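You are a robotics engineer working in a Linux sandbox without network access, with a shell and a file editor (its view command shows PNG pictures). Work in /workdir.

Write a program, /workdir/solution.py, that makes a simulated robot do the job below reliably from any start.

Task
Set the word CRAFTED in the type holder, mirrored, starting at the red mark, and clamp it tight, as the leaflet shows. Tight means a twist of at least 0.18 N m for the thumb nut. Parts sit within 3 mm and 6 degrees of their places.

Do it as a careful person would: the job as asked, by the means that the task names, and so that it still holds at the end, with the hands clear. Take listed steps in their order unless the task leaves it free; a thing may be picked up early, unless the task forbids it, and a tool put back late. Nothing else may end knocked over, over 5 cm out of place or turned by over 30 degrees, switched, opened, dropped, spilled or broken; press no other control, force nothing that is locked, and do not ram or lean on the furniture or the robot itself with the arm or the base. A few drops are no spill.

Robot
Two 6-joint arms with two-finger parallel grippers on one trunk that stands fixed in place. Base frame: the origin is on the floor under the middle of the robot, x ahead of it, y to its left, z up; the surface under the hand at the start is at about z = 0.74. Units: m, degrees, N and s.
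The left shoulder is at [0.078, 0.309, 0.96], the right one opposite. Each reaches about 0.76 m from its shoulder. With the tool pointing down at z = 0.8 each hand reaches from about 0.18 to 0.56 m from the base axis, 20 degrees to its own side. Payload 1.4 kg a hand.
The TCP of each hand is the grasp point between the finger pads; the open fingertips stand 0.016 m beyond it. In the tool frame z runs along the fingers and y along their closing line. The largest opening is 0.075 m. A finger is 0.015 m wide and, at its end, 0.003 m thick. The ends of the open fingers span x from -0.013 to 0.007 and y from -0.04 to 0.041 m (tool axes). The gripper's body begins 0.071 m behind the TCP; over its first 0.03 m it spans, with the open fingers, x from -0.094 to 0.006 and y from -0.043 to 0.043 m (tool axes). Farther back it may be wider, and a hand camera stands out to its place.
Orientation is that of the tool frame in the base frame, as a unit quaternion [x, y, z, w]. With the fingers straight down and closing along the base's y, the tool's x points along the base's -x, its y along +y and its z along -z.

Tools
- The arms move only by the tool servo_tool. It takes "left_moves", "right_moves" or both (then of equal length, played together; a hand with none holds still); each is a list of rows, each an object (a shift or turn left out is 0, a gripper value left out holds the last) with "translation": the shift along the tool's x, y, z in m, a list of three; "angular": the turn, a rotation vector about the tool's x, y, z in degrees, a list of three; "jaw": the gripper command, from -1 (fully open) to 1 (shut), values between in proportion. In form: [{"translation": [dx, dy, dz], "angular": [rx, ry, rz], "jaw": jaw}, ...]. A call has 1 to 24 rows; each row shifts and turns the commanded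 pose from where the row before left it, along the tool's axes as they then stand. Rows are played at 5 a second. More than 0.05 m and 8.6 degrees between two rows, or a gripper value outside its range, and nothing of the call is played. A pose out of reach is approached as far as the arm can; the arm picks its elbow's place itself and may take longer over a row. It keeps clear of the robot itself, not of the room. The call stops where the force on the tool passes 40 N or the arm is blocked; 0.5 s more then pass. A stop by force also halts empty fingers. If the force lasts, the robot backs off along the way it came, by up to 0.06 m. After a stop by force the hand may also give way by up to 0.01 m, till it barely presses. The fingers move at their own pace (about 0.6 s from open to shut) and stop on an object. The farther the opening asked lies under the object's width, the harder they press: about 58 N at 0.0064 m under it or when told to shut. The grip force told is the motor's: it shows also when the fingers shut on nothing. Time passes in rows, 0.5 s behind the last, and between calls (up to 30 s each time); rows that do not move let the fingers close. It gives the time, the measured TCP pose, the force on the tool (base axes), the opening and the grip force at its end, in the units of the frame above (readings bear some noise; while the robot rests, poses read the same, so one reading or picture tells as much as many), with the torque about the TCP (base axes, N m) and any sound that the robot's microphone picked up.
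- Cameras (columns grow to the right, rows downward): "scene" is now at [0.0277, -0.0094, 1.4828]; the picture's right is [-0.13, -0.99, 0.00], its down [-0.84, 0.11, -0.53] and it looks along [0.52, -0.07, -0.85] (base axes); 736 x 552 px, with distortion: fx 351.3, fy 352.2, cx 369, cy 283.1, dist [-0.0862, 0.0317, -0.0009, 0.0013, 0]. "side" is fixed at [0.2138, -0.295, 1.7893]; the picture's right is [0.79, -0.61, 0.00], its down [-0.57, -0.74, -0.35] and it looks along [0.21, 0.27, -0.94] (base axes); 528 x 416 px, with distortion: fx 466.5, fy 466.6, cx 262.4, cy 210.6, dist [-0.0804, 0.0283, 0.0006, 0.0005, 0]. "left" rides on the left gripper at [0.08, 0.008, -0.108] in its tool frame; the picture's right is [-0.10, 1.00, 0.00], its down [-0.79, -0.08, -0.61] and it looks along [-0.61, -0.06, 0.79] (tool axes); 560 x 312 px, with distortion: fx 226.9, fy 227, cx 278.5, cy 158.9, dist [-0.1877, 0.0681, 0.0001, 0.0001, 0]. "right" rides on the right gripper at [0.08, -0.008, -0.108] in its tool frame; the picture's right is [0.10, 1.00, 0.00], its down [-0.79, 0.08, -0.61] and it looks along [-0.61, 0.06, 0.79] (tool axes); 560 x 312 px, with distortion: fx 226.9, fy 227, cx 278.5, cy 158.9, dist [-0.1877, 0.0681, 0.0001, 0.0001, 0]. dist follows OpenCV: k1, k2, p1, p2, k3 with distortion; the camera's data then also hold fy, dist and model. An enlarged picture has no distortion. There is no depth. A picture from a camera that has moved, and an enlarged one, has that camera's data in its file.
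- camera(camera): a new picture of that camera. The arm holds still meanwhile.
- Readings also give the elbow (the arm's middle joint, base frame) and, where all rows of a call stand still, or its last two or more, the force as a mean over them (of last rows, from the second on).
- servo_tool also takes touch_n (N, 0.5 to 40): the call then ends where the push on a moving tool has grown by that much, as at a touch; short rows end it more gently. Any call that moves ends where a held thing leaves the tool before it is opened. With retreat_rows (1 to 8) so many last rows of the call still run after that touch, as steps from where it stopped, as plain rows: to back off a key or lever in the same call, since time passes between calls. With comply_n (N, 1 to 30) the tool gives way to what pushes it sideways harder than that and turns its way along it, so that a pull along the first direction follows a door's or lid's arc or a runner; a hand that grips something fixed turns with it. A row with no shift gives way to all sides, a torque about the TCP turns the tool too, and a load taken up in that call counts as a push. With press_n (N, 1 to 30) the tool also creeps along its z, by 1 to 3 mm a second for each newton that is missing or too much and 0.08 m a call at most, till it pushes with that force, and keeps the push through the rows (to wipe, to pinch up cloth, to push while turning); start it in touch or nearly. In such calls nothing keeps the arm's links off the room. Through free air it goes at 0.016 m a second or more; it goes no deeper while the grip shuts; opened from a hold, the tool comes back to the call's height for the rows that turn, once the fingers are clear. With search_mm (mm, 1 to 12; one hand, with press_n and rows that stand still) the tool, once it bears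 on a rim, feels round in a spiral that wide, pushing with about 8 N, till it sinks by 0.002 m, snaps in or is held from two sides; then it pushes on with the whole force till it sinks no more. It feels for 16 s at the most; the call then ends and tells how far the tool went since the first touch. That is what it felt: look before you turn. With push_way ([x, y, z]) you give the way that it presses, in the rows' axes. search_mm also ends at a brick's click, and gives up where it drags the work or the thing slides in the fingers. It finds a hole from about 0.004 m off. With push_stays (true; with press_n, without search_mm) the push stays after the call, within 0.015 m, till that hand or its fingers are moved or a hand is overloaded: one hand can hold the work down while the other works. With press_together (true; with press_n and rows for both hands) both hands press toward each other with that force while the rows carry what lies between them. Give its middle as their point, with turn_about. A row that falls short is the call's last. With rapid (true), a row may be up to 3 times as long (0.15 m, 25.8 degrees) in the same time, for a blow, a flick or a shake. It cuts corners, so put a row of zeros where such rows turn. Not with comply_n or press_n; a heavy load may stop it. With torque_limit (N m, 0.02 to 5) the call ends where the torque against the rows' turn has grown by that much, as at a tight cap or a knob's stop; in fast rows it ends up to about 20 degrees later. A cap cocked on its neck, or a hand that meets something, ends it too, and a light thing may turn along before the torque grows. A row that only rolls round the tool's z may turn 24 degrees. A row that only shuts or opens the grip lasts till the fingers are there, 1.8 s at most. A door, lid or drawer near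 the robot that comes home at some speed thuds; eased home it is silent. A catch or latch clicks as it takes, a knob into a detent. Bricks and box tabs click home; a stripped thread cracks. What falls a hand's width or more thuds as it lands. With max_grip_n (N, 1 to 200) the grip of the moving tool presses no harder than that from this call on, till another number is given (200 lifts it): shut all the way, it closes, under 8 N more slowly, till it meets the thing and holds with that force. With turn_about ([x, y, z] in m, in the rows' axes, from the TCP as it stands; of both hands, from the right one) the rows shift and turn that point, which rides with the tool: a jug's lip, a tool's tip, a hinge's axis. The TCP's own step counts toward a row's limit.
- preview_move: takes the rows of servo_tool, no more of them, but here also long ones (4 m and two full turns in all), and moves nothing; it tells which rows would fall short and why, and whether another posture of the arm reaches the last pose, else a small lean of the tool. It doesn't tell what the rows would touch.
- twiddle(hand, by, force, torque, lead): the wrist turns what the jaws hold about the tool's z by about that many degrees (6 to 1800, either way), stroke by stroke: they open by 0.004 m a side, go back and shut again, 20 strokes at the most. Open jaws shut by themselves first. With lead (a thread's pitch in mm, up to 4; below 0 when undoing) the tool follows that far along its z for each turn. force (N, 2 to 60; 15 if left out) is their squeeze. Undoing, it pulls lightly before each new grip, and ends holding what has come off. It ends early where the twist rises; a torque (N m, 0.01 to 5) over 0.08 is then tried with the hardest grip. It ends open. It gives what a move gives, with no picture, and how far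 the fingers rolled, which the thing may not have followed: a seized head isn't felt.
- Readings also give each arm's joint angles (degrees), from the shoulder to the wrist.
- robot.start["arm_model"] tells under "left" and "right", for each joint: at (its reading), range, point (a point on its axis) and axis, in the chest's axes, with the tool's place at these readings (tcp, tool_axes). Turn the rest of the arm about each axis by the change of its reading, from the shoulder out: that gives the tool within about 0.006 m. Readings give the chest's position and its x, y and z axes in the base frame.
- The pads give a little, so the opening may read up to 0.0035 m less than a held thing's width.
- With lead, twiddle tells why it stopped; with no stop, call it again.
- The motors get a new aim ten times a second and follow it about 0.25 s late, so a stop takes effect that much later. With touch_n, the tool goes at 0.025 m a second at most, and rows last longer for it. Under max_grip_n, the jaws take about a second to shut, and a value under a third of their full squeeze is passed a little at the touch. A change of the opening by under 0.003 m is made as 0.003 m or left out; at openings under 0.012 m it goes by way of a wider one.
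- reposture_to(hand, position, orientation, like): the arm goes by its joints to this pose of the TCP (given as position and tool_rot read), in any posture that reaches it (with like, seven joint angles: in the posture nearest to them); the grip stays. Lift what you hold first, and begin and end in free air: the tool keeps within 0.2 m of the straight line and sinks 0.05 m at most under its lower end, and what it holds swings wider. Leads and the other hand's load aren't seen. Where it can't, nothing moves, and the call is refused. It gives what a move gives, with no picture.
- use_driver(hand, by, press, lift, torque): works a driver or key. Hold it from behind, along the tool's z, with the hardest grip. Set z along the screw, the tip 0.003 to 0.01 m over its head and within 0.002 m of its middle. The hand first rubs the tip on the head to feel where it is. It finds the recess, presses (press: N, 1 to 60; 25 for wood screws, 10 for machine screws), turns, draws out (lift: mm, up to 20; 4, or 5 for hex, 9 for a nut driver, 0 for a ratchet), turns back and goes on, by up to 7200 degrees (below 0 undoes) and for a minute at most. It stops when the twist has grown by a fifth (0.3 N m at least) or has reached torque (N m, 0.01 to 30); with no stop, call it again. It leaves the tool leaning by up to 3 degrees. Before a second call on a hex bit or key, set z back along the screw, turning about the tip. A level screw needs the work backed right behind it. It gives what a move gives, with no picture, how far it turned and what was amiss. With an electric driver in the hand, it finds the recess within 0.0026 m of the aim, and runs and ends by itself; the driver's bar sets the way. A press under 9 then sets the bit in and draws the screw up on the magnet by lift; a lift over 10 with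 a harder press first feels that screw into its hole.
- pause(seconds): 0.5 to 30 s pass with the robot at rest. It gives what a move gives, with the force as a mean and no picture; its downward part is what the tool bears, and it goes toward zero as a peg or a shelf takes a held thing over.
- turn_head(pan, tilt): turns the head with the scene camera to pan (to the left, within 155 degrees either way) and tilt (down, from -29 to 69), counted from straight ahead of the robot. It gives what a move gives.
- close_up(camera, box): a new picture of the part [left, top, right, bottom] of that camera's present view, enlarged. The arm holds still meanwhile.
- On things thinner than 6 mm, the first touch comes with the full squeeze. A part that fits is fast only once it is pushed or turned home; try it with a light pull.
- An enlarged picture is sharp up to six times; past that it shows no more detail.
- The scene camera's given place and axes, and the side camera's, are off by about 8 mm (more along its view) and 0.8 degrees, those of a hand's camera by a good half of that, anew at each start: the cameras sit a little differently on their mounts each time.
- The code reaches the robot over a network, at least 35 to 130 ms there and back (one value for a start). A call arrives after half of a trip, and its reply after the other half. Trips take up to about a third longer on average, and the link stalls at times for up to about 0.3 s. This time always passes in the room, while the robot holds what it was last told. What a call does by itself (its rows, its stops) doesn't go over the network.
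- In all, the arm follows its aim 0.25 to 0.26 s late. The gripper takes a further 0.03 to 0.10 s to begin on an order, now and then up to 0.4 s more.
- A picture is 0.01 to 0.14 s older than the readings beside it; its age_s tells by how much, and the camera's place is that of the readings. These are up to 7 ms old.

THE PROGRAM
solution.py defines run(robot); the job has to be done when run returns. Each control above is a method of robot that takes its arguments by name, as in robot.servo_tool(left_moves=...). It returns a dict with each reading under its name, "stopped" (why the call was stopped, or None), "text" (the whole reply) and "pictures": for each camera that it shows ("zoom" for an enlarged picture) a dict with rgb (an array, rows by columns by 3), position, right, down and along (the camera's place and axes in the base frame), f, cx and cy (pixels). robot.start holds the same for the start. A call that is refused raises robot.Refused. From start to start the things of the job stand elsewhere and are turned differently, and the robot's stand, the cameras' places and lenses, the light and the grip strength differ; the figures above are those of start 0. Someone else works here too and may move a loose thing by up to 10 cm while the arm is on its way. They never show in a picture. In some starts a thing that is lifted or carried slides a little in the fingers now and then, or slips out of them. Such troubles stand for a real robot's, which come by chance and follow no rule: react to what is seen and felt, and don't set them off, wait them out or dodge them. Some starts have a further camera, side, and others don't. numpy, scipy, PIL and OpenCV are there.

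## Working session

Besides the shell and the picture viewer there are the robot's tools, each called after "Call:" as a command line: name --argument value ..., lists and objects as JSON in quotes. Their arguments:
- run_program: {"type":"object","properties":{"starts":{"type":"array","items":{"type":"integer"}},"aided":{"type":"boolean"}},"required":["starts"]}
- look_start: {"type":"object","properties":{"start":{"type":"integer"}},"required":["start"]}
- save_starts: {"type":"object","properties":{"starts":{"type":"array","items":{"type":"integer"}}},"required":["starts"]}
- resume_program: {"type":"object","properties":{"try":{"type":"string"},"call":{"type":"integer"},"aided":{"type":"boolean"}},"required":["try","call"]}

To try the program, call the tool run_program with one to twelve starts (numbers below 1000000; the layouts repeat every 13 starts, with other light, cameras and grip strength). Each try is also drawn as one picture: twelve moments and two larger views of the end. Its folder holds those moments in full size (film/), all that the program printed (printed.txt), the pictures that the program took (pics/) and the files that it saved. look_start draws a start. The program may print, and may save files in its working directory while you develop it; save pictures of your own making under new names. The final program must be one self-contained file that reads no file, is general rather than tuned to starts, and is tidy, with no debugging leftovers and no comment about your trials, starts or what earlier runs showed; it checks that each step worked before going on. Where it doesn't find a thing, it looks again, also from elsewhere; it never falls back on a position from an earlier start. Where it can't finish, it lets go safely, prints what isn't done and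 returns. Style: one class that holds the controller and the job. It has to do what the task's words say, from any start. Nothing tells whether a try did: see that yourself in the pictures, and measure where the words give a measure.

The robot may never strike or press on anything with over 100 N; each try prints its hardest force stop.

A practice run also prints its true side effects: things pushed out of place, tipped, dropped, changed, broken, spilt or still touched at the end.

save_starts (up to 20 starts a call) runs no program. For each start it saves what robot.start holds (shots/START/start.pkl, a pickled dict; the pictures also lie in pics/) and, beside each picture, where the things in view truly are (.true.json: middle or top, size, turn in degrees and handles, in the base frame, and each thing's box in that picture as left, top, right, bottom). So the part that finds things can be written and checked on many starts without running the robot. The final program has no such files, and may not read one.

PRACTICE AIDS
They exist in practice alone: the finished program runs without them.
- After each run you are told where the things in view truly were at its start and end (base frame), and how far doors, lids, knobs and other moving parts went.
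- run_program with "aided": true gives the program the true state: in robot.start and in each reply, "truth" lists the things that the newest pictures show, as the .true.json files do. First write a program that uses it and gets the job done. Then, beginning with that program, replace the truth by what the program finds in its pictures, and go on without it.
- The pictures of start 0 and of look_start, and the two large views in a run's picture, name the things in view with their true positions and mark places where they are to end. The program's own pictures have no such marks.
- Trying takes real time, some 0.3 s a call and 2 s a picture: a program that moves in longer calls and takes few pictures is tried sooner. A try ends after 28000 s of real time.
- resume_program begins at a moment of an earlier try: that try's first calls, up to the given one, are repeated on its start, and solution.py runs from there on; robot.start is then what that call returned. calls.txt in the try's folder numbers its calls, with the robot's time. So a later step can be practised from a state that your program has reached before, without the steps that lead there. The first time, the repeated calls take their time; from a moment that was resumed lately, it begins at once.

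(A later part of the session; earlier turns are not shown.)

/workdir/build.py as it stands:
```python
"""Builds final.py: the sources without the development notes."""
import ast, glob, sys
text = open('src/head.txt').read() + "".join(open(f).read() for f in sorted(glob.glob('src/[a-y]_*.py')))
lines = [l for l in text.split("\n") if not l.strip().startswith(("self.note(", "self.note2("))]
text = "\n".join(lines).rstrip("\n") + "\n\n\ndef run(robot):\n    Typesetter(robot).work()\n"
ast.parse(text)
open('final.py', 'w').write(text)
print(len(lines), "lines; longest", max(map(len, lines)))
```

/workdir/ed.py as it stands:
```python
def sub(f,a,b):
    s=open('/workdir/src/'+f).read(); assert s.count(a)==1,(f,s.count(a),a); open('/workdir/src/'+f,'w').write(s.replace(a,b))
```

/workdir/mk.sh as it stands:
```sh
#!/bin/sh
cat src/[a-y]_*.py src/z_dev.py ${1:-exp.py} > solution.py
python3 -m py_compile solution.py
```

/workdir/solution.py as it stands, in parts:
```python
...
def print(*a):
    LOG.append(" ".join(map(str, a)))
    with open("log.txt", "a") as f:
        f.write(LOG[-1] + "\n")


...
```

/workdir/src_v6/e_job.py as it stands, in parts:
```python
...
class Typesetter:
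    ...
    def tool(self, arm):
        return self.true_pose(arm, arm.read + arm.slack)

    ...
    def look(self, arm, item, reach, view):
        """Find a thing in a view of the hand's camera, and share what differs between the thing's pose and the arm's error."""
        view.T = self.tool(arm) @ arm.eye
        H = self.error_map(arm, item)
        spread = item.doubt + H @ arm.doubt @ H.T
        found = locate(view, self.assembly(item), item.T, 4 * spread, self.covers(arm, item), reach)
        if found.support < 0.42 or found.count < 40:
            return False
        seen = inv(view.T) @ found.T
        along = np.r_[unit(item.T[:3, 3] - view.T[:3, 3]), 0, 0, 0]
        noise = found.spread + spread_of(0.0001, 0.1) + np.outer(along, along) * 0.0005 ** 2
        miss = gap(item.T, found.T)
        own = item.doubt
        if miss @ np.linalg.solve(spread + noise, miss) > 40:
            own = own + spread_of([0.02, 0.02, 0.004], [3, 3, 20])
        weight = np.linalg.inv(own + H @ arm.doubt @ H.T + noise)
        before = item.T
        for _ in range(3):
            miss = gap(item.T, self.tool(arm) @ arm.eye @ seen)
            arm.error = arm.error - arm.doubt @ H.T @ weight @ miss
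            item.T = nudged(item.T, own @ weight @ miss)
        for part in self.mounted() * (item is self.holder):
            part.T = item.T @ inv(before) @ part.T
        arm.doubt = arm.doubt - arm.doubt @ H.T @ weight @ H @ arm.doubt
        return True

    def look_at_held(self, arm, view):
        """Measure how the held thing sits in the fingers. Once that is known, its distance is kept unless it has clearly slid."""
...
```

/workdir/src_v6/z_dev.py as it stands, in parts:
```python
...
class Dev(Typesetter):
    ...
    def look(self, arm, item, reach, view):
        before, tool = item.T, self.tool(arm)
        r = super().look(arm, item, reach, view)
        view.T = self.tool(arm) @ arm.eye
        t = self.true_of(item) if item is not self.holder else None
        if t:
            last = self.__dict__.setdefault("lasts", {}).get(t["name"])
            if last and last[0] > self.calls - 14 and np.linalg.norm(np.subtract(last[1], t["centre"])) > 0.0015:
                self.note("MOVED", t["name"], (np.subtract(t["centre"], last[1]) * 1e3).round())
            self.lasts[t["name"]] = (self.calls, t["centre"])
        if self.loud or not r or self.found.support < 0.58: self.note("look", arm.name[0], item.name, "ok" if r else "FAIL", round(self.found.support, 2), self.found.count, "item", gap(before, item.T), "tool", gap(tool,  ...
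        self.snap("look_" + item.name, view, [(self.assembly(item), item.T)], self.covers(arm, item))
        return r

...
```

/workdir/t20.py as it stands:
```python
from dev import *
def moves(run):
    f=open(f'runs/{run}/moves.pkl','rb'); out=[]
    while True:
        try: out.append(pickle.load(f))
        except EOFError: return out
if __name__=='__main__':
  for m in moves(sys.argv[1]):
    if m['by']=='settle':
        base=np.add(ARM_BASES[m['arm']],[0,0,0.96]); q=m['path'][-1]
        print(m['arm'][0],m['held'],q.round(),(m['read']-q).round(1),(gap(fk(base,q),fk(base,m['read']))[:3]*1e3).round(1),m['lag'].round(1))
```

```bash
cd /workdir; python3 t20.py 045_start44 | grep -n "\[ *2[2-6]\. *7[0-9]\." | head -20; echo; python3 t20.py 045_start49 | grep -n "\[ *3[1-5]\. *[67][0-9]\." | head -30; echo;  python3 t20.py 045_start47 | grep -n "\[-1[5-9]\. *6[0-9]\." | tail -22
```

```text
98:r None [ 24.  70.  43.  21.  20. -23.] [-0.  -1.   1.3 -0.8 -0.3  0. ] [ 0.3 -0.9  4.2] [ 0.4  1.8 -0.5  0.8  0.7  0.5]
99:r None [ 24.  76.  38.  21.  20. -23.] [ 0.   0.8 -1.2  0.9 -0.1 -0.2] [-0.1 -0.4 -3. ] [ 0.4  2.1 -0.9  0.5  0.8  0.5]
100:r None [ 24.  76.  38.  21.  20. -23.] [-0.1 -0.1 -0.9  0.2 -0.   0.1] [3.  0.5 6.1] [ 0.4  1.9 -0.5  0.8  0.9  0.6]
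101:r None [ 24.  76.  38.  21.  20. -23.] [-0.  -0.5  0.2 -0.3 -0.1 -0.1] [1.7 0.1 4.8] [ 0.3  1.9 -0.2  0.9  0.9  0.6]
102:r None [ 24.  76.  38.  21.  20. -23.] [ 0.  -0.4 -0.  -0.1 -0.2 -0. ] [1.7 0.6 5.2] [ 0.3  2.1 -0.3  0.8  0.9  0.6]

84:r None [31. 62. 57. 32.  3. -7.] [-0.  -0.2  0.6 -0.2  0.1 -0.2] [-1.7 -1.  -1.7] [0.4 1.7 0.3 0.9 1.1 0.6]
85:r None [31. 62. 57. 32.  3. -7.] [-0.1  0.3 -0.   0.6  0.2  0. ] [-2.4 -2.  -3.7] [0.4 1.8 0.1 0.8 1.1 0.6]
86:r None [31. 62. 57. 32.  3. -7.] [-0.  -0.4 -0.3 -0.  -0.1 -0.2] [2.5 0.8 5.1] [0.4 1.7 0.1 1.  1.  0.6]
87:r None [31. 62. 57. 32.  3. -7.] [ 0.1  0.1  0.8 -0.1 -0.1 -0.1] [-3.7 -1.5 -5.1] [0.4 1.8 0.2 1.  1.  0.7]
88:r None [31. 62. 57. 32.  3. -7.] [-0.1 -0.3  0.1  0.   0.2 -0.1] [ 0.9 -0.4  2.9] [ 0.4  1.8 -0.1  0.9  1.1  0.7]
89:r None [31. 62. 57. 32.  3. -7.] [-0.   0.1  0.1  0.1 -0.1  0.2] [-0.8 -1.  -1.2] [ 0.4  1.9 -0.1  0.9  1.   0.7]
118:r None [ 33.  71.  46.   5. -16.  12.] [-0.  -0.4  1.  -0.1  0.2  0.2] [-2.5 -1.1 -2.9] [0.4 1.5 0.2 1.2 1.3 0.6]
119:r None [ 33.  74.  47.   1. -14.  11.] [-0.2 -0.1 -1.4  0.5  0.3  0. ] [ 4.7  1.5 10.4] [ 0.4  1.6 -0.1  1.2  1.2  0.6]
120:r None [ 33.  74.  47.   1. -14.  11.] [ 0.  -0.7  0.1 -0.3 -0.2 -0. ] [2.2 1.1 8.4] [ 0.4  1.6 -0.1  1.2  1.2  0.6]
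121:r None [ 33.  74.  47.   1. -14.  11.] [ 0.  -0.3 -0.9  0.5 -0.1  0.2] [2.4 2.1 8.3] [ 0.4  1.8 -0.1  1.1  1.2  0.6]
122:r None [ 33.  70.  46.   6. -15.  12.] [-0.1 -0.5  0.7 -0.6  0.2  0.1] [ 0.3 -0.4  2.1] [0.4 1.9 0.2 1.3 1.3 0.5]

57:l None [-15.  63.  48.  48.  -2.   8.] [-0.  -0.6 -0.3 -0.4 -0.2  0.1] [ 4.1 -1.9  7.2] [ 0.4  1.6 -0.2  1.1  0.7  0.9]
58:l None [-15.  63.  48.  48.  -2.   8.] [-0.1 -0.6  1.2 -0.8 -0.3  0.1] [-1.5 -1.1 -0.4] [ 0.3  1.8 -0.1  1.   0.7  0.8]
59:l None [-15.  65.  50.  43.  -1.   8.] [ 0.1  0.2 -1.2  0.3 -0.1 -0. ] [ 3.9 -0.8  3.7] [ 0.3  2.  -0.5  0.7  0.8  0.8]
60:l None [-15.  65.  50.  43.  -1.   8.] [ 0.1  0.1  0.1  0.2 -0.2  0.1] [-2.   0.4 -2.2] [ 0.3  2.  -0.1  0.8  0.9  0.8]
61:l None [-15.  65.  50.  43.  -1.   8.] [-0.1  0.6  0.2  0.  -0.1 -0. ] [-3.5 -0.5 -6.5] [ 0.4  1.9 -0.1  0.9  0.9  0.8]
62:l None [-15.  65.  50.  43.  -1.   8.] [-0.  -0.   0.1 -0.2  0.2  0. ] [ 0.7  0.2 -0. ] [ 0.3  1.7 -0.2  0.9  1.   0.8]
133:l spacer [-19.  60.  58.  51. -31.  72.] [ 0.1 -0.2  0.1 -0.1 -0.1  0.2] [1.  0.3 1.7] [0.3 1.9 0.1 0.8 0.8 0.8]
134:l spacer [-19.  60.  58.  51. -31.  72.] [ 0.1  0.3 -0.3  0.4  0.1 -0.1] [-0.8  1.1 -1.6] [0.3 2.  0.1 0.8 0.8 0.8]
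135:l spacer [-19.  60.  58.  51. -31.  72.] [-0.1 -0.1  0.2 -0.4  0.1 -0. ] [ 0.7 -0.4  0.2] [0.3 1.9 0.2 0.9 0.8 0.8]
```

```bash
cd /workdir; python3 build.py && cp final.py solution.py; python3 -m pyflakes solution.py 2>&1 | head; head -40 solution.py; grep -n "note\|print(" solution.py; python3 - <<'EOF'
import ast
t=ast.parse(open('/workdir/solution.py').read())
print([n.name for n in ast.walk(t) if isinstance(n,ast.ClassDef)])
# unused locals
for f in ast.walk(t):
    if isinstance(f,ast.FunctionDef):
        st={n.id for n in ast.walk(f) if isinstance(n,ast.Name) and isinstance(n.ctx,ast.Store)}
        ld={n.id for n in ast.walk(f) if isinstance(n,ast.Name) and isinstance(n.ctx,ast.Load)}
        args={a.arg for a in f.args.args}-{'self'}
        un=(st|args)-ld-{'_'}
        if un: print(f.name,un)
src=open('/workdir/solution.py').read()
import re
for n in t.body+[m for c in t.body if isinstance(c,ast.ClassDef) for m in c.body]:
    names=[n.name] if isinstance(n,ast.FunctionDef) else [x.id for tg in getattr(n,'targets',[]) for x in ast.walk(tg) if isinstance(x,ast.Name)]
    for nm in names:
        if len(re.findall(r'\b'+nm+r'\b',src))<2: print('unused',nm)
EOF
```

```text
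2005 lines; longest 150
python3.13: No module named pyflakes
"""Sets the word CRAFTED, mirrored, in the type holder and clamps it with the plate and the two thumb nuts.

The head's camera finds the parts; the hands' cameras correct the arms' errors before each grip and each placing.
"""
from contextlib import suppress
from functools import cache, lru_cache
from itertools import product
from types import SimpleNamespace as Record

import cv2
import numpy as np
from numpy.lib.stride_tricks import sliding_window_view
from scipy.linalg import block_diag
from scipy.ndimage import gaussian_filter1d
from scipy.spatial import ConvexHull
from scipy.spatial.transform import Rotation

MM = 0.001
UP = np.array([0.0, 0.0, 1.0])


# ---------------------------------------------------------------- poses

def pose(p=(0, 0, 0), R=None):
    T = np.eye(4)
    T[:3, 3] = p
    if R is not None:
        T[:3, :3] = R
    return T


def turn(axis, degrees):
    axis = np.eye(3)["xyz".index(axis)] if isinstance(axis, str) else unit(axis)
    return Rotation.from_rotvec(axis * np.radians(degrees)).as_matrix()


def flat(p, yaw):
    return pose(p, turn("z", yaw))


1993:                print(f"Looking again, as {trouble}.")
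2004:        print("Not done:", ", ".join(self.missing()) or "the last look at the work")
['Typesetter']
examine_grey {'points'}
unused __init__
```

Call:
run_program --starts '[100,101,102,103,104,105]'

```text
start 100: the program ran to its end; ended at 2184 s after 1032 calls; force stops 0; side effects: none; picture: runs/050_start100/film.png
truly, at the start (base frame, m): type holder middle [0.54, 0.021, 0.758], turned -95.0 degrees; brass letter c middle [0.56, 0.361, 0.761], turned -160.0 degrees; brass letter r middle [0.587, 0.305, 0.761], turned -1.0 degrees; brass letter a middle [0.433, 0.191, 0.749], turned 104.0 degrees; brass letter f middle [0.657, 0.091, 0.755], turned -5.0 degrees; brass letter t middle [0.558, 0.184, 0.761], turned -137.0 degrees; brass letter e middle [0.383, 0.306, 0.755], turned -84.0 degrees; brass letter d middle [0.597, 0.269, 0.761], turned -85.0 degrees; blank spacer middle [0.428, -0.262, 0.752], turned 44.0 degrees; clamp plate middle [0.577, -0.25, 0.756], turned -89.0 degrees; thumb nut middle [0.506, -0.246, 0.751], turned 91.0 degrees; thumb nut middle [0.337, -0.111, 0.745], turned -145.0 degrees; yellow duster middle [0.541, 0.534, 0.75], its own corners [[0.682, 0.457, 0.741], [0.616, 0.642, 0.741], [0.437, 0.636, 0.743], [0.431, 0.46, 0.741]], 58% lying open; brass letter p middle [0.491, 0.269, 0.761], turned 89.0 degrees; clamp plate board middle [0.542, -0.25, 0.747], turned -89.0 degrees; brass letter g middle [0.544, 0.269, 0.761], turned -94.0 degrees
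truly, at the end (base frame, m): type holder middle [0.54, 0.021, 0.758], turned -95.0 degrees; brass letter c middle [0.536, -0.03, 0.765], turned -95.0 degrees; brass letter r middle [0.537, -0.015, 0.765], turned -95.0 degrees; brass letter a middle [0.539, 0.001, 0.765], turned -95.0 degrees; brass letter f middle [0.54, 0.016, 0.765], turned -95.0 degrees; brass letter t middle [0.541, 0.029, 0.765], turned -95.0 degrees; brass letter e middle [0.542, 0.042, 0.765], turned -95.0 degrees; brass letter d middle [0.543, 0.056, 0.765], turned -95.0 degrees; blank spacer middle [0.545, 0.071, 0.762], turned 87.0 degrees; clamp plate middle [0.541, 0.021, 0.764], turned -95.0 degrees; thumb nut middle [0.533, -0.076, 0.771], turned -6.0 degrees; thumb nut middle [0.548, 0.118, 0.771], turned -159.0 degrees; brass letter p middle [0.491, 0.269, 0.761], turned 89.0 degrees; yellow duster middle [0.541, 0.534, 0.75], its own corners [[0.682, 0.457, 0.741], [0.616, 0.642, 0.741], [0.437, 0.636, 0.743], [0.431, 0.46, 0.741]], 58% lying open; brass letter g middle [0.544, 0.269, 0.761], turned -94.0 degrees; letter board middle [0.544, 0.269, 0.743], turned -90.0 degrees
Looking again, as the T reads as something else from close by.
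Looking again, as the T reads as something else from close by.

start 101: the program ran to its end; ended at 2067 s after 1069 calls; force stops 0; side effects: none; picture: runs/050_start101/film.png
truly, at the start (base frame, m): type holder middle [0.497, -0.175, 0.758], turned -90.0 degrees; brass letter c middle [0.559, 0.162, 0.761], turned 116.0 degrees; brass letter r middle [0.661, 0.156, 0.749], turned -80.0 degrees; brass letter a middle [0.432, 0.029, 0.755], turned 78.0 degrees; brass letter f middle [0.596, -0.149, 0.755], turned -6.0 degrees; brass letter t middle [0.556, -0.013, 0.761], turned -50.0 degrees; brass letter e middle [0.43, 0.157, 0.755], turned 171.0 degrees; brass letter d middle [0.67, 0.041, 0.755], turned 103.0 degrees; blank spacer middle [0.637, -0.295, 0.752], turned -154.0 degrees; clamp plate middle [0.575, -0.435, 0.756], turned -90.0 degrees; thumb nut middle [0.505, -0.43, 0.751], turned 90.0 degrees; thumb nut middle [0.403, -0.258, 0.745], turned -64.0 degrees; yellow duster middle [0.541, 0.334, 0.75], its own corners [[0.682, 0.257, 0.741], [0.617, 0.442, 0.741], [0.438, 0.436, 0.743], [0.431, 0.259, 0.741]], 58% lying open; clamp plate board middle [0.54, -0.435, 0.747], turned -90.0 degrees; brass letter p middle [0.487, 0.065, 0.761], turned 89.0 degrees
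truly, at the end (base frame, m): type holder middle [0.498, -0.175, 0.758], turned -90.0 degrees; brass letter c middle [0.498, -0.226, 0.765], turned -90.0 degrees; brass letter r middle [0.498, -0.211, 0.765], turned -90.0 degrees; brass letter a middle [0.498, -0.195, 0.765], turned -90.0 degrees; brass letter f middle [0.499, -0.18, 0.765], turned -90.0 degrees; brass letter t middle [0.498, -0.167, 0.765], turned -90.0 degrees; brass letter e middle [0.499, -0.154, 0.765], turned -90.0 degrees; brass letter d middle [0.499, -0.139, 0.765], turned -90.0 degrees; blank spacer middle [0.499, -0.125, 0.763], turned -90.0 degrees; clamp plate middle [0.498, -0.175, 0.764], turned 89.0 degrees; thumb nut middle [0.499, -0.078, 0.771], turned 79.0 degrees; thumb nut middle [0.498, -0.272, 0.771], turned -163.0 degrees; clamp plate board middle [0.54, -0.435, 0.747], turned -90.0 degrees; yellow duster middle [0.541, 0.334, 0.75], its own corners [[0.682, 0.257, 0.741], [0.617, 0.442, 0.741], [0.438, 0.436, 0.743], [0.431, 0.259, 0.741]], 58% lying open
Looking again, as the R reads as something else from close by.
Looking again, as the A reads as something else from close by.
Looking again, as the D reads as something else from close by.
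Looking again, as the right arm doesn't reach that far.
Looking again, as the right arm doesn't reach that far.

start 102: the program ran to its end; ended at 2209 s after 1086 calls; force stops 0; side effects: none; picture: runs/050_start102/film.png
truly, at the start (base frame, m): type holder middle [0.48, -0.08, 0.758], turned -83.0 degrees; brass letter c middle [0.553, 0.305, 0.747], turned 80.0 degrees; brass letter r middle [0.557, 0.229, 0.761], turned 34.0 degrees; brass letter a middle [0.483, 0.109, 0.761], turned -159.0 degrees; brass letter f middle [0.562, -0.041, 0.755], turned 2.0 degrees; brass letter t middle [0.519, 0.112, 0.761], turned 87.0 degrees; brass letter e middle [0.47, 0.238, 0.761], turned -96.0 degrees; brass letter d middle [0.67, 0.194, 0.755], turned -157.0 degrees; blank spacer middle [0.56, 0.047, 0.752], turned 92.0 degrees; clamp plate middle [0.575, -0.335, 0.756], turned -90.0 degrees; thumb nut middle [0.505, -0.33, 0.751], turned 90.0 degrees; thumb nut middle [0.4, -0.211, 0.745], turned 131.0 degrees; yellow duster middle [0.541, 0.434, 0.75], its own corners [[0.682, 0.357, 0.741], [0.617, 0.542, 0.741], [0.438, 0.536, 0.743], [0.431, 0.359, 0.741]], 58% lying open; brass letter p middle [0.468, 0.176, 0.761], turned 87.0 degrees; clamp plate board middle [0.54, -0.335, 0.747], turned -90.0 degrees; brass letter g middle [0.521, 0.174, 0.761], turned -96.0 degrees
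truly, at the end (base frame, m): type holder middle [0.48, -0.08, 0.758], turned -83.0 degrees; brass letter c middle [0.487, -0.13, 0.765], turned -83.0 degrees; brass letter r middle [0.485, -0.116, 0.765], turned -83.0 degrees; brass letter a middle [0.484, -0.1, 0.765], turned -83.0 degrees; brass letter f middle [0.482, -0.085, 0.765], turned -83.0 degrees; brass letter t middle [0.48, -0.072, 0.765], turned -83.0 degrees; brass letter e middle [0.479, -0.059, 0.765], turned -83.0 degrees; brass letter d middle [0.477, -0.045, 0.765], turned -83.0 degrees; blank spacer middle [0.476, -0.03, 0.763], turned 97.0 degrees; clamp plate middle [0.481, -0.08, 0.764], turned 97.0 degrees; thumb nut middle [0.47, 0.016, 0.771], turned 1.0 degrees; thumb nut middle [0.493, -0.176, 0.771], turned 31.0 degrees; yellow duster middle [0.541, 0.434, 0.75], its own corners [[0.682, 0.357, 0.741], [0.617, 0.542, 0.741], [0.438, 0.536, 0.743], [0.431, 0.359, 0.741]], 58% lying open; clamp plate board middle [0.54, -0.335, 0.747], turned -90.0 degrees; brass letter p middle [0.468, 0.176, 0.761], turned 87.0 degrees
Looking again, as the right arm stopped in row 12 (right hand): the held thing left the tool; the commanded pose is now the measured one.
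Looking again, as the left arm stopped in row 5 (left hand): the held thing left the tool; the commanded pose is now the measured one.

start 103: the program ran to its end; ended at 2002 s after 1033 calls; force stops 0; side effects: none; picture: runs/050_start103/film.png
truly, at the start (base frame, m): type holder middle [0.505, -0.083, 0.758], turned -91.0 degrees; brass letter c middle [0.538, 0.257, 0.761], turned 75.0 degrees; brass letter r middle [0.699, 0.245, 0.755], turned -3.0 degrees; brass letter a middle [0.498, 0.07, 0.761], turned 109.0 degrees; brass letter f middle [0.64, -0.01, 0.755], turned -89.0 degrees; brass letter t middle [0.533, 0.105, 0.761], turned 92.0 degrees; brass letter e middle [0.474, 0.26, 0.761], turned 80.0 degrees; brass letter d middle [0.691, 0.203, 0.755], turned 6.0 degrees; blank spacer middle [0.416, -0.138, 0.752], turned 15.0 degrees; clamp plate middle [0.571, -0.348, 0.756], turned -85.0 degrees; thumb nut middle [0.501, -0.349, 0.751], turned 95.0 degrees; thumb nut middle [0.458, -0.382, 0.749], turned 155.0 degrees; yellow duster middle [0.541, 0.434, 0.75], its own corners [[0.682, 0.357, 0.741], [0.617, 0.542, 0.741], [0.438, 0.536, 0.743], [0.431, 0.359, 0.741]], 58% lying open; clamp plate board middle [0.536, -0.351, 0.747], turned -85.0 degrees; brass letter p middle [0.477, 0.164, 0.761], turned 92.0 degrees; brass letter g middle [0.529, 0.167, 0.761], turned -91.0 degrees
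truly, at the end (base frame, m): type holder middle [0.505, -0.084, 0.758], turned -91.0 degrees; brass letter c middle [0.505, -0.134, 0.765], turned -91.0 degrees; brass letter r middle [0.505, -0.119, 0.765], turned -91.0 degrees; brass letter a middle [0.505, -0.103, 0.765], turned -91.0 degrees; brass letter f middle [0.505, -0.089, 0.765], turned -91.0 degrees; brass letter t middle [0.506, -0.076, 0.765], turned -91.0 degrees; brass letter e middle [0.506, -0.062, 0.765], turned -91.0 degrees; brass letter d middle [0.506, -0.048, 0.765], turned -91.0 degrees; blank spacer middle [0.507, -0.034, 0.762], turned 90.0 degrees; clamp plate middle [0.506, -0.083, 0.764], turned 89.0 degrees; thumb nut middle [0.504, -0.181, 0.771], turned -6.0 degrees; thumb nut middle [0.507, 0.013, 0.771], turned 161.0 degrees; yellow duster middle [0.541, 0.434, 0.75], its own corners [[0.682, 0.357, 0.741], [0.617, 0.542, 0.741], [0.438, 0.536, 0.743], [0.431, 0.359, 0.741]], 58% lying open; clamp plate board middle [0.537, -0.351, 0.747], turned -85.0 degrees; brass letter p middle [0.477, 0.164, 0.761], turned 92.0 degrees

start 104: the program ran to its end; ended at 2045 s after 992 calls; force stops 0; side effects: none; picture: runs/050_start104/film.png
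truly, at the start (base frame, m): type holder middle [0.501, -0.076, 0.758], turned -95.0 degrees; brass letter c middle [0.577, 0.231, 0.761], turned -21.0 degrees; brass letter r middle [0.648, 0.182, 0.755], turned -161.0 degrees; brass letter a middle [0.408, 0.007, 0.755], turned 15.0 degrees; brass letter f middle [0.655, 0.124, 0.755], turned 46.0 degrees; brass letter t middle [0.56, 0.11, 0.761], turned 84.0 degrees; brass letter e middle [0.415, 0.222, 0.755], turned -82.0 degrees; brass letter d middle [0.593, 0.165, 0.761], turned -85.0 degrees; blank spacer middle [0.657, -0.394, 0.752], turned -180.0 degrees; clamp plate middle [0.575, -0.335, 0.756], turned -90.0 degrees; thumb nut middle [0.505, -0.33, 0.751], turned 90.0 degrees; thumb nut middle [0.384, -0.284, 0.745], turned -113.0 degrees; clamp plate board middle [0.54, -0.335, 0.747], turned -90.0 degrees; yellow duster middle [0.541, 0.434, 0.75], its own corners [[0.682, 0.357, 0.741], [0.617, 0.542, 0.741], [0.438, 0.536, 0.743], [0.431, 0.359, 0.741]], 58% lying open; brass letter p middle [0.487, 0.165, 0.761], turned 88.0 degrees; brass letter g middle [0.54, 0.165, 0.761], turned -95.0 degrees
truly, at the end (base frame, m): type holder middle [0.501, -0.076, 0.758], turned -95.0 degrees; brass letter c middle [0.497, -0.127, 0.765], turned -95.0 degrees; brass letter r middle [0.498, -0.112, 0.765], turned -95.0 degrees; brass letter a middle [0.5, -0.096, 0.765], turned -95.0 degrees; brass letter f middle [0.501, -0.081, 0.765], turned -95.0 degrees; brass letter t middle [0.502, -0.068, 0.765], turned -95.0 degrees; brass letter e middle [0.504, -0.055, 0.765], turned -95.0 degrees; brass letter d middle [0.505, -0.041, 0.765], turned -95.0 degrees; blank spacer middle [0.506, -0.027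, 0.762], turned -95.0 degrees; clamp plate middle [0.501, -0.077, 0.764], turned 85.0 degrees; thumb nut middle [0.511, 0.02, 0.771], turned 31.0 degrees; thumb nut middle [0.493, -0.173, 0.771], turned 145.0 degrees; yellow duster middle [0.541, 0.434, 0.75], its own corners [[0.682, 0.357, 0.741], [0.617, 0.542, 0.741], [0.438, 0.536, 0.743], [0.431, 0.359, 0.741]], 58% lying open; clamp plate board middle [0.54, -0.335, 0.747], turned -90.0 degrees; brass letter p middle [0.487, 0.165, 0.761], turned 88.0 degrees
Looking again, as the F reads as something else from close by.

start 105: the program ran to its end; ended at 1858 s after 934 calls; force stops 0; side effects: none; picture: runs/050_start105/film.png
truly, at the start (base frame, m): type holder middle [0.515, -0.08, 0.758], turned -90.0 degrees; brass letter c middle [0.551, 0.249, 0.761], turned -28.0 degrees; brass letter r middle [0.746, 0.23, 0.755], turned 95.0 degrees; brass letter a middle [0.39, 0.151, 0.755], turned 16.0 degrees; brass letter f middle [0.588, 0.027, 0.755], turned -92.0 degrees; brass letter t middle [0.506, 0.11, 0.761], turned 32.0 degrees; brass letter e middle [0.472, 0.274, 0.761], turned -179.0 degrees; brass letter d middle [0.676, 0.186, 0.755], turned -99.0 degrees; blank spacer middle [0.393, -0.243, 0.752], turned 161.0 degrees; clamp plate middle [0.574, -0.335, 0.756], turned -90.0 degrees; thumb nut middle [0.504, -0.33, 0.751], turned 90.0 degrees; thumb nut middle [0.286, -0.336, 0.745], turned -81.0 degrees; clamp plate board middle [0.539, -0.335, 0.747], turned -90.0 degrees; yellow duster middle [0.541, 0.434, 0.75], its own corners [[0.682, 0.357, 0.741], [0.617, 0.542, 0.741], [0.438, 0.536, 0.743], [0.431, 0.359, 0.741]], 58% lying open; brass letter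 p middle [0.483, 0.186, 0.761], turned 92.0 degrees; brass letter g middle [0.535, 0.189, 0.761], turned -91.0 degrees
truly, at the end (base frame, m): type holder middle [0.515, -0.08, 0.758], turned -90.0 degrees; brass letter c middle [0.516, -0.131, 0.765], turned -90.0 degrees; brass letter r middle [0.516, -0.116, 0.765], turned -90.0 degrees; brass letter a middle [0.516, -0.1, 0.765], turned -90.0 degrees; brass letter f middle [0.516, -0.085, 0.765], turned -90.0 degrees; brass letter t middle [0.516, -0.072, 0.765], turned -90.0 degrees; brass letter e middle [0.516, -0.059, 0.765], turned -90.0 degrees; brass letter d middle [0.516, -0.045, 0.765], turned -90.0 degrees; blank spacer middle [0.516, -0.03, 0.762], turned -90.0 degrees; clamp plate middle [0.516, -0.08, 0.764], turned 90.0 degrees; thumb nut middle [0.516, -0.177, 0.771], turned -9.0 degrees; thumb nut middle [0.516, 0.017, 0.771], turned 16.0 degrees; yellow duster middle [0.541, 0.434, 0.75], its own corners [[0.682, 0.357, 0.741], [0.617, 0.542, 0.741], [0.438, 0.536, 0.743], [0.431, 0.359, 0.741]], 58% lying open; clamp plate board middle [0.539, -0.335, 0.747], turned -90.0 degrees; brass letter p middle [0.483, 0.186, 0.761], turned 92.0 degrees; brass letter g middle [0.536, 0.189, 0.761], turned -91.0 degrees
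Looking again, as the E reads as something else from close by.
Looking again, as the nut isn't where it was.
```

```bash
cd /workdir; cp solution.py final_v1.py; rm -rf src_v7; cp -r src src_v7; for d in runs/037_* runs/045_*; do echo -n "$d: "; grep -c "reads as something else" $d/log.txt; done; cat runs/050_start101/printed.txt; ls runs/050_start101 runs/050_start101/pics | head -20
```

```text
runs/037_start36: 0
runs/037_start37: 0
runs/037_start38: 0
runs/037_start39: 0
runs/037_start40: 0
runs/037_start41: 0
runs/037_start42: 0
runs/037_start43: 0
runs/045_start43: 0
runs/045_start44: 0
runs/045_start45: 0
runs/045_start46: 0
runs/045_start47: 0
runs/045_start48: 0
runs/045_start49: 0
runs/045_start50: 0
Looking again, as the R reads as something else from close by.
Looking again, as the A reads as something else from close by.
Looking again, as the D reads as something else from close by.
Looking again, as the right arm doesn't reach that far.
Looking again, as the right arm doesn't reach that far.
runs/050_start101:
calls.txt
film
film.png
pics
printed.txt
solution.py

runs/050_start101/pics:
000_left.json
000_left.png
000_right.json
000_right.png
000_scene.json
000_scene.png
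000_side.json
000_side.png
007_scene.json
007_scene.png
008_zoom.json
```

View /workdir/runs/050_start102/film.png

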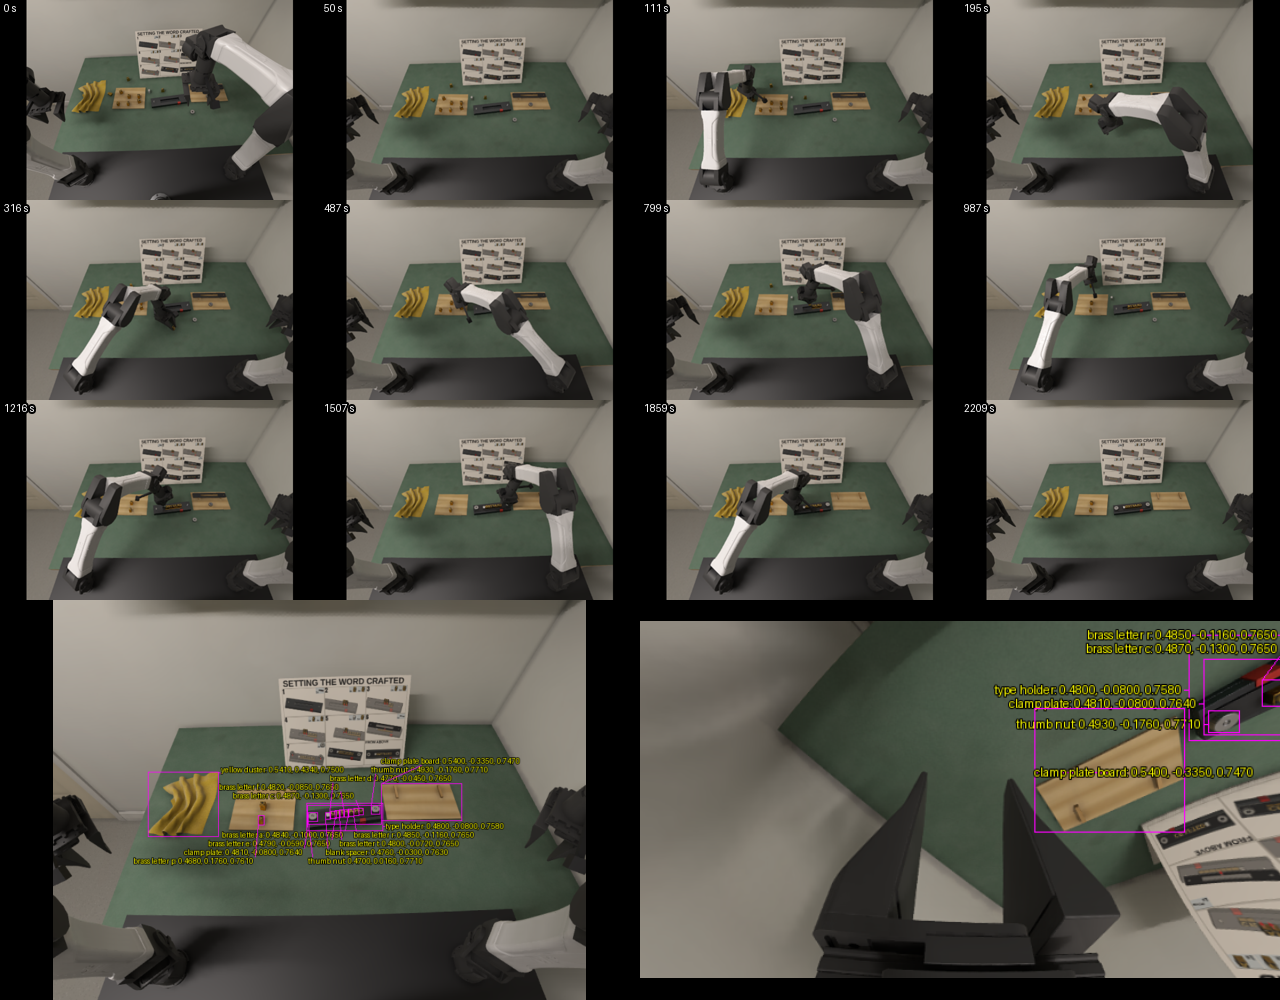

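```bash
cd /workdir; python3 - <<'EOF'
from ed import sub
sub('e_job.py', '''        arm.doubt = arm.doubt - arm.doubt @ H.T @ weight @ H @ arm.doubt
        return True
''', '''        arm.doubt = arm.doubt - arm.doubt @ H.T @ weight @ H @ arm.doubt
        view.T = self.tool(arm) @ arm.eye
        return True
''')
sub('z_dev.py', '''        r = super().look(arm, item, reach, view)
        view.T = self.tool(arm) @ arm.eye
''', '''        r = super().look(arm, item, reach, view)
''')
EOF
cat runs/037_*/log.txt runs/045_*/log.txt | grep "Looking again" | sed 's/row [0-9]*//' | sort | uniq -c | sort -rn; grep -c . runs/050_start101/calls.txt; grep -n reposture runs/050_start101/calls.txt | tr '\n' ' '
```

```text
     12 Looking again, as the holder is not to be seen.
      8 Looking again, as no hand can get at the plate.
      3 Looking again, as the right arm stopped in  (right hand): the held thing left the tool; the commanded pose is now the measured one.
      2 Looking again, as the plate doesn't go over the studs.
      2 Looking again, as the R isn't where it was.
      2 Looking again, as something stops the hand above the D.
      1 Looking again, as the spacer doesn't line up.
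      1 Looking again, as the nut isn't where it was.
      1 Looking again, as the nut isn't between the fingers.
      1 Looking again, as the left arm stopped in  (left hand): the held thing left the tool; the commanded pose is now the measured one.
      1 Looking again, as the grip on the plate is wrong.
      1 Looking again, as the D isn't where it was.
      1 Looking again, as something stops the hand above the T.
      1 Looking again, as no hand can get at the D.
1069
2:2 2.6 s reposture_to 4:4 6.4 s reposture_to 30:30 48.3 s reposture_to 45:45 77.0 s reposture_to 69:69 135.9 s reposture_to 109:109 210.0 s reposture_to 132:132 264.0 s reposture_to 156:156 320.8 s reposture_to 165:165 335.6 s reposture_to 195:195 401.5 s reposture_to 203:203 417.8 s reposture_to 210:210 440.2 s reposture_to 238:238 504.0 s reposture_to 276:276 587.1 s reposture_to 305:305 653.0 s reposture_to 336:336 716.6 s reposture_to 371:371 795.0 s reposture_to 378:378 810.1 s reposture_to 388:388 840.4 s reposture_to 397:397 870.3 s reposture_to 402:402 884.5 s reposture_to 434:434 965.6 s reposture_to 462:462 1019.0 s reposture_to 496:496 1085.8 s reposture_to 526:526 1155.5 s reposture_to 569:569 1249.0 s reposture_to 599:599 1311.1 s reposture_to 781:781 1613.6 s reposture_to 1046:1046 2028.1 s reposture_to 1066:1066 2066.6 s reposture_to 
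```

```bash
cd /workdir; for d in runs/037_* runs/045_*; do echo "$d: $(grep -c 'left the tool; the c.*\.$' $d/log.txt) drops; $(grep ' held ' $d/log.txt | grep -v STOP | grep -v Looking | sed 's/^\[[0-9]* t[0-9]*\] held //; s/  */ /g' | cut -c1-48 | tr '\n' '|' | cut -c1-420)"; done; cat t21.py | head -40
```

```text
runs/037_start36: 0 drops; 
runs/037_start37: 0 drops; 
runs/037_start38: 0 drops; F ok 0.78 [-0.7 -0.1 2.1 0.2 -2.8 -0.3]|T ok 0.82 [-0.8 -0.1 3.1 0.1 -4.3 -0.4]|D ok 0.81 [ 5. -0.1 6.2 0.1 -2.1 -0.2]|
runs/037_start39: 0 drops; F ok 0.66 [ 0.9 0.4 2. -0.6 -1.2 0.8]|T ok 0.64 [ 0.3 -0.4 -2.3 1.2 -2.3 -0.9]|E ok 0.7 [ 2.6 0.5 1.2 -1.8 0.6 -1.6]|plate ok 0.85 [ 1.3 -0.2 3.4 0.3 -0.4 -0. ]|plate ok 0.83 [ 1.3 0.1 3.4 -0.2 0.4 -0.1]|
runs/037_start40: 0 drops; 
runs/037_start41: 0 drops; brass ok 0.68 [-1.7 0.1 2.1 0.1 -1.3 -0.7]|
runs/037_start42: 1 drops; brass ok 0.76 [ 1.7 -0.7 -1.3 -2.2 1.5 0.9]|A ok 0.76 [ 2.1 -0.2 2.2 0.2 2.7 -0.2]|plate ok 0.75 [ 0.6 -0.2 2.1 0.5 -0.3 -0.3]|nut ok 0.71 [ 1.1 -0. 2.6 0.3 -0.7 0. ]|
runs/037_start43: 0 drops; 
runs/045_start43: 0 drops; brass ok 0.74 [-1.7 -0. 1.9 0.5 0.9 -0.5]|nut ok 0.75 [ 0.8 0.1 2. -0.2 0.1 0.2]|nut ok 0.74 [ 1.4 0. 3.1 -0.2 1. 0. ]|
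runs/045_start44: 1 drops; nut ok 0.79 [ 0.7 0. 1.9 -0.2 0.3 -0.2]|
runs/045_start45: 0 drops; 
runs/045_start46: 0 drops; R ok 0.86 [-0.4 0.2 2.8 -0.6 -3. -0.2]|T ok 0.84 [-0.9 -0. 2. -0.2 -3.6 -0.1]|
runs/045_start47: 1 drops; plate ok 0.72 [ 0.3 0.4 2.5 -1.6 -0.1 1.2]|
runs/045_start48: 1 drops; T ok 0.76 [-0.8 -0.2 3.8 0.4 -4.9 0.2]|D ok 0.88 [ 1.8 0.2 2.5 -0.5 1.1 -0.1]|nut ok 0.84 [ 1.6 -0.1 1.3 0.2 0.7 -0.3]|
runs/045_start49: 0 drops; brass ok 0.84 [-0.6 -0.1 2. -0.2 -3. -0.3]|
runs/045_start50: 0 drops; 
import glob,re,sys,numpy as np
np.set_printoptions(precision=2,suppress=True,linewidth=170)
def nums(l): return [float(x) for x in re.findall(r'-?\d+\.\d*(?:e-?\d+)?',l)]
S=[];F=[]
for d in sorted(sum([glob.glob(f'runs/{r}_*') for r in sys.argv[1:]],[])):
    L=open(d+'/log.txt').read().split('\n'); lu=None;n=0
    for l in L:
        if 'advance plate' in l: q=nums(l[l.rindex('['):]); arm=l.split()[5][0]
        if 'line_up plate' in l: lu=nums(l[l.rindex('['):])
        if re.search(r'\] lowered \S+ \[',l):
            left=float(l.split()[3]); o=nums(l[l.rindex('['):]); n+=1
            (S if o[2]<6 else F).append(lu+o+[np.sign(q[5])])
            if o[2]<6: print(d[5:],arm,n,np.array(q)[[2,4,5]],np.array(lu),left,np.array(o))
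S,F=np.array(S),np.array(F)
for s in (1,-1): print(s,'seated',S[S[:,-1]==s].mean(0),S[S[:,-1]==s].std(0)[6:],'\n  failed',(F[:,-1]==s).sum(),F[F[:,-1]==s].mean(0))
```

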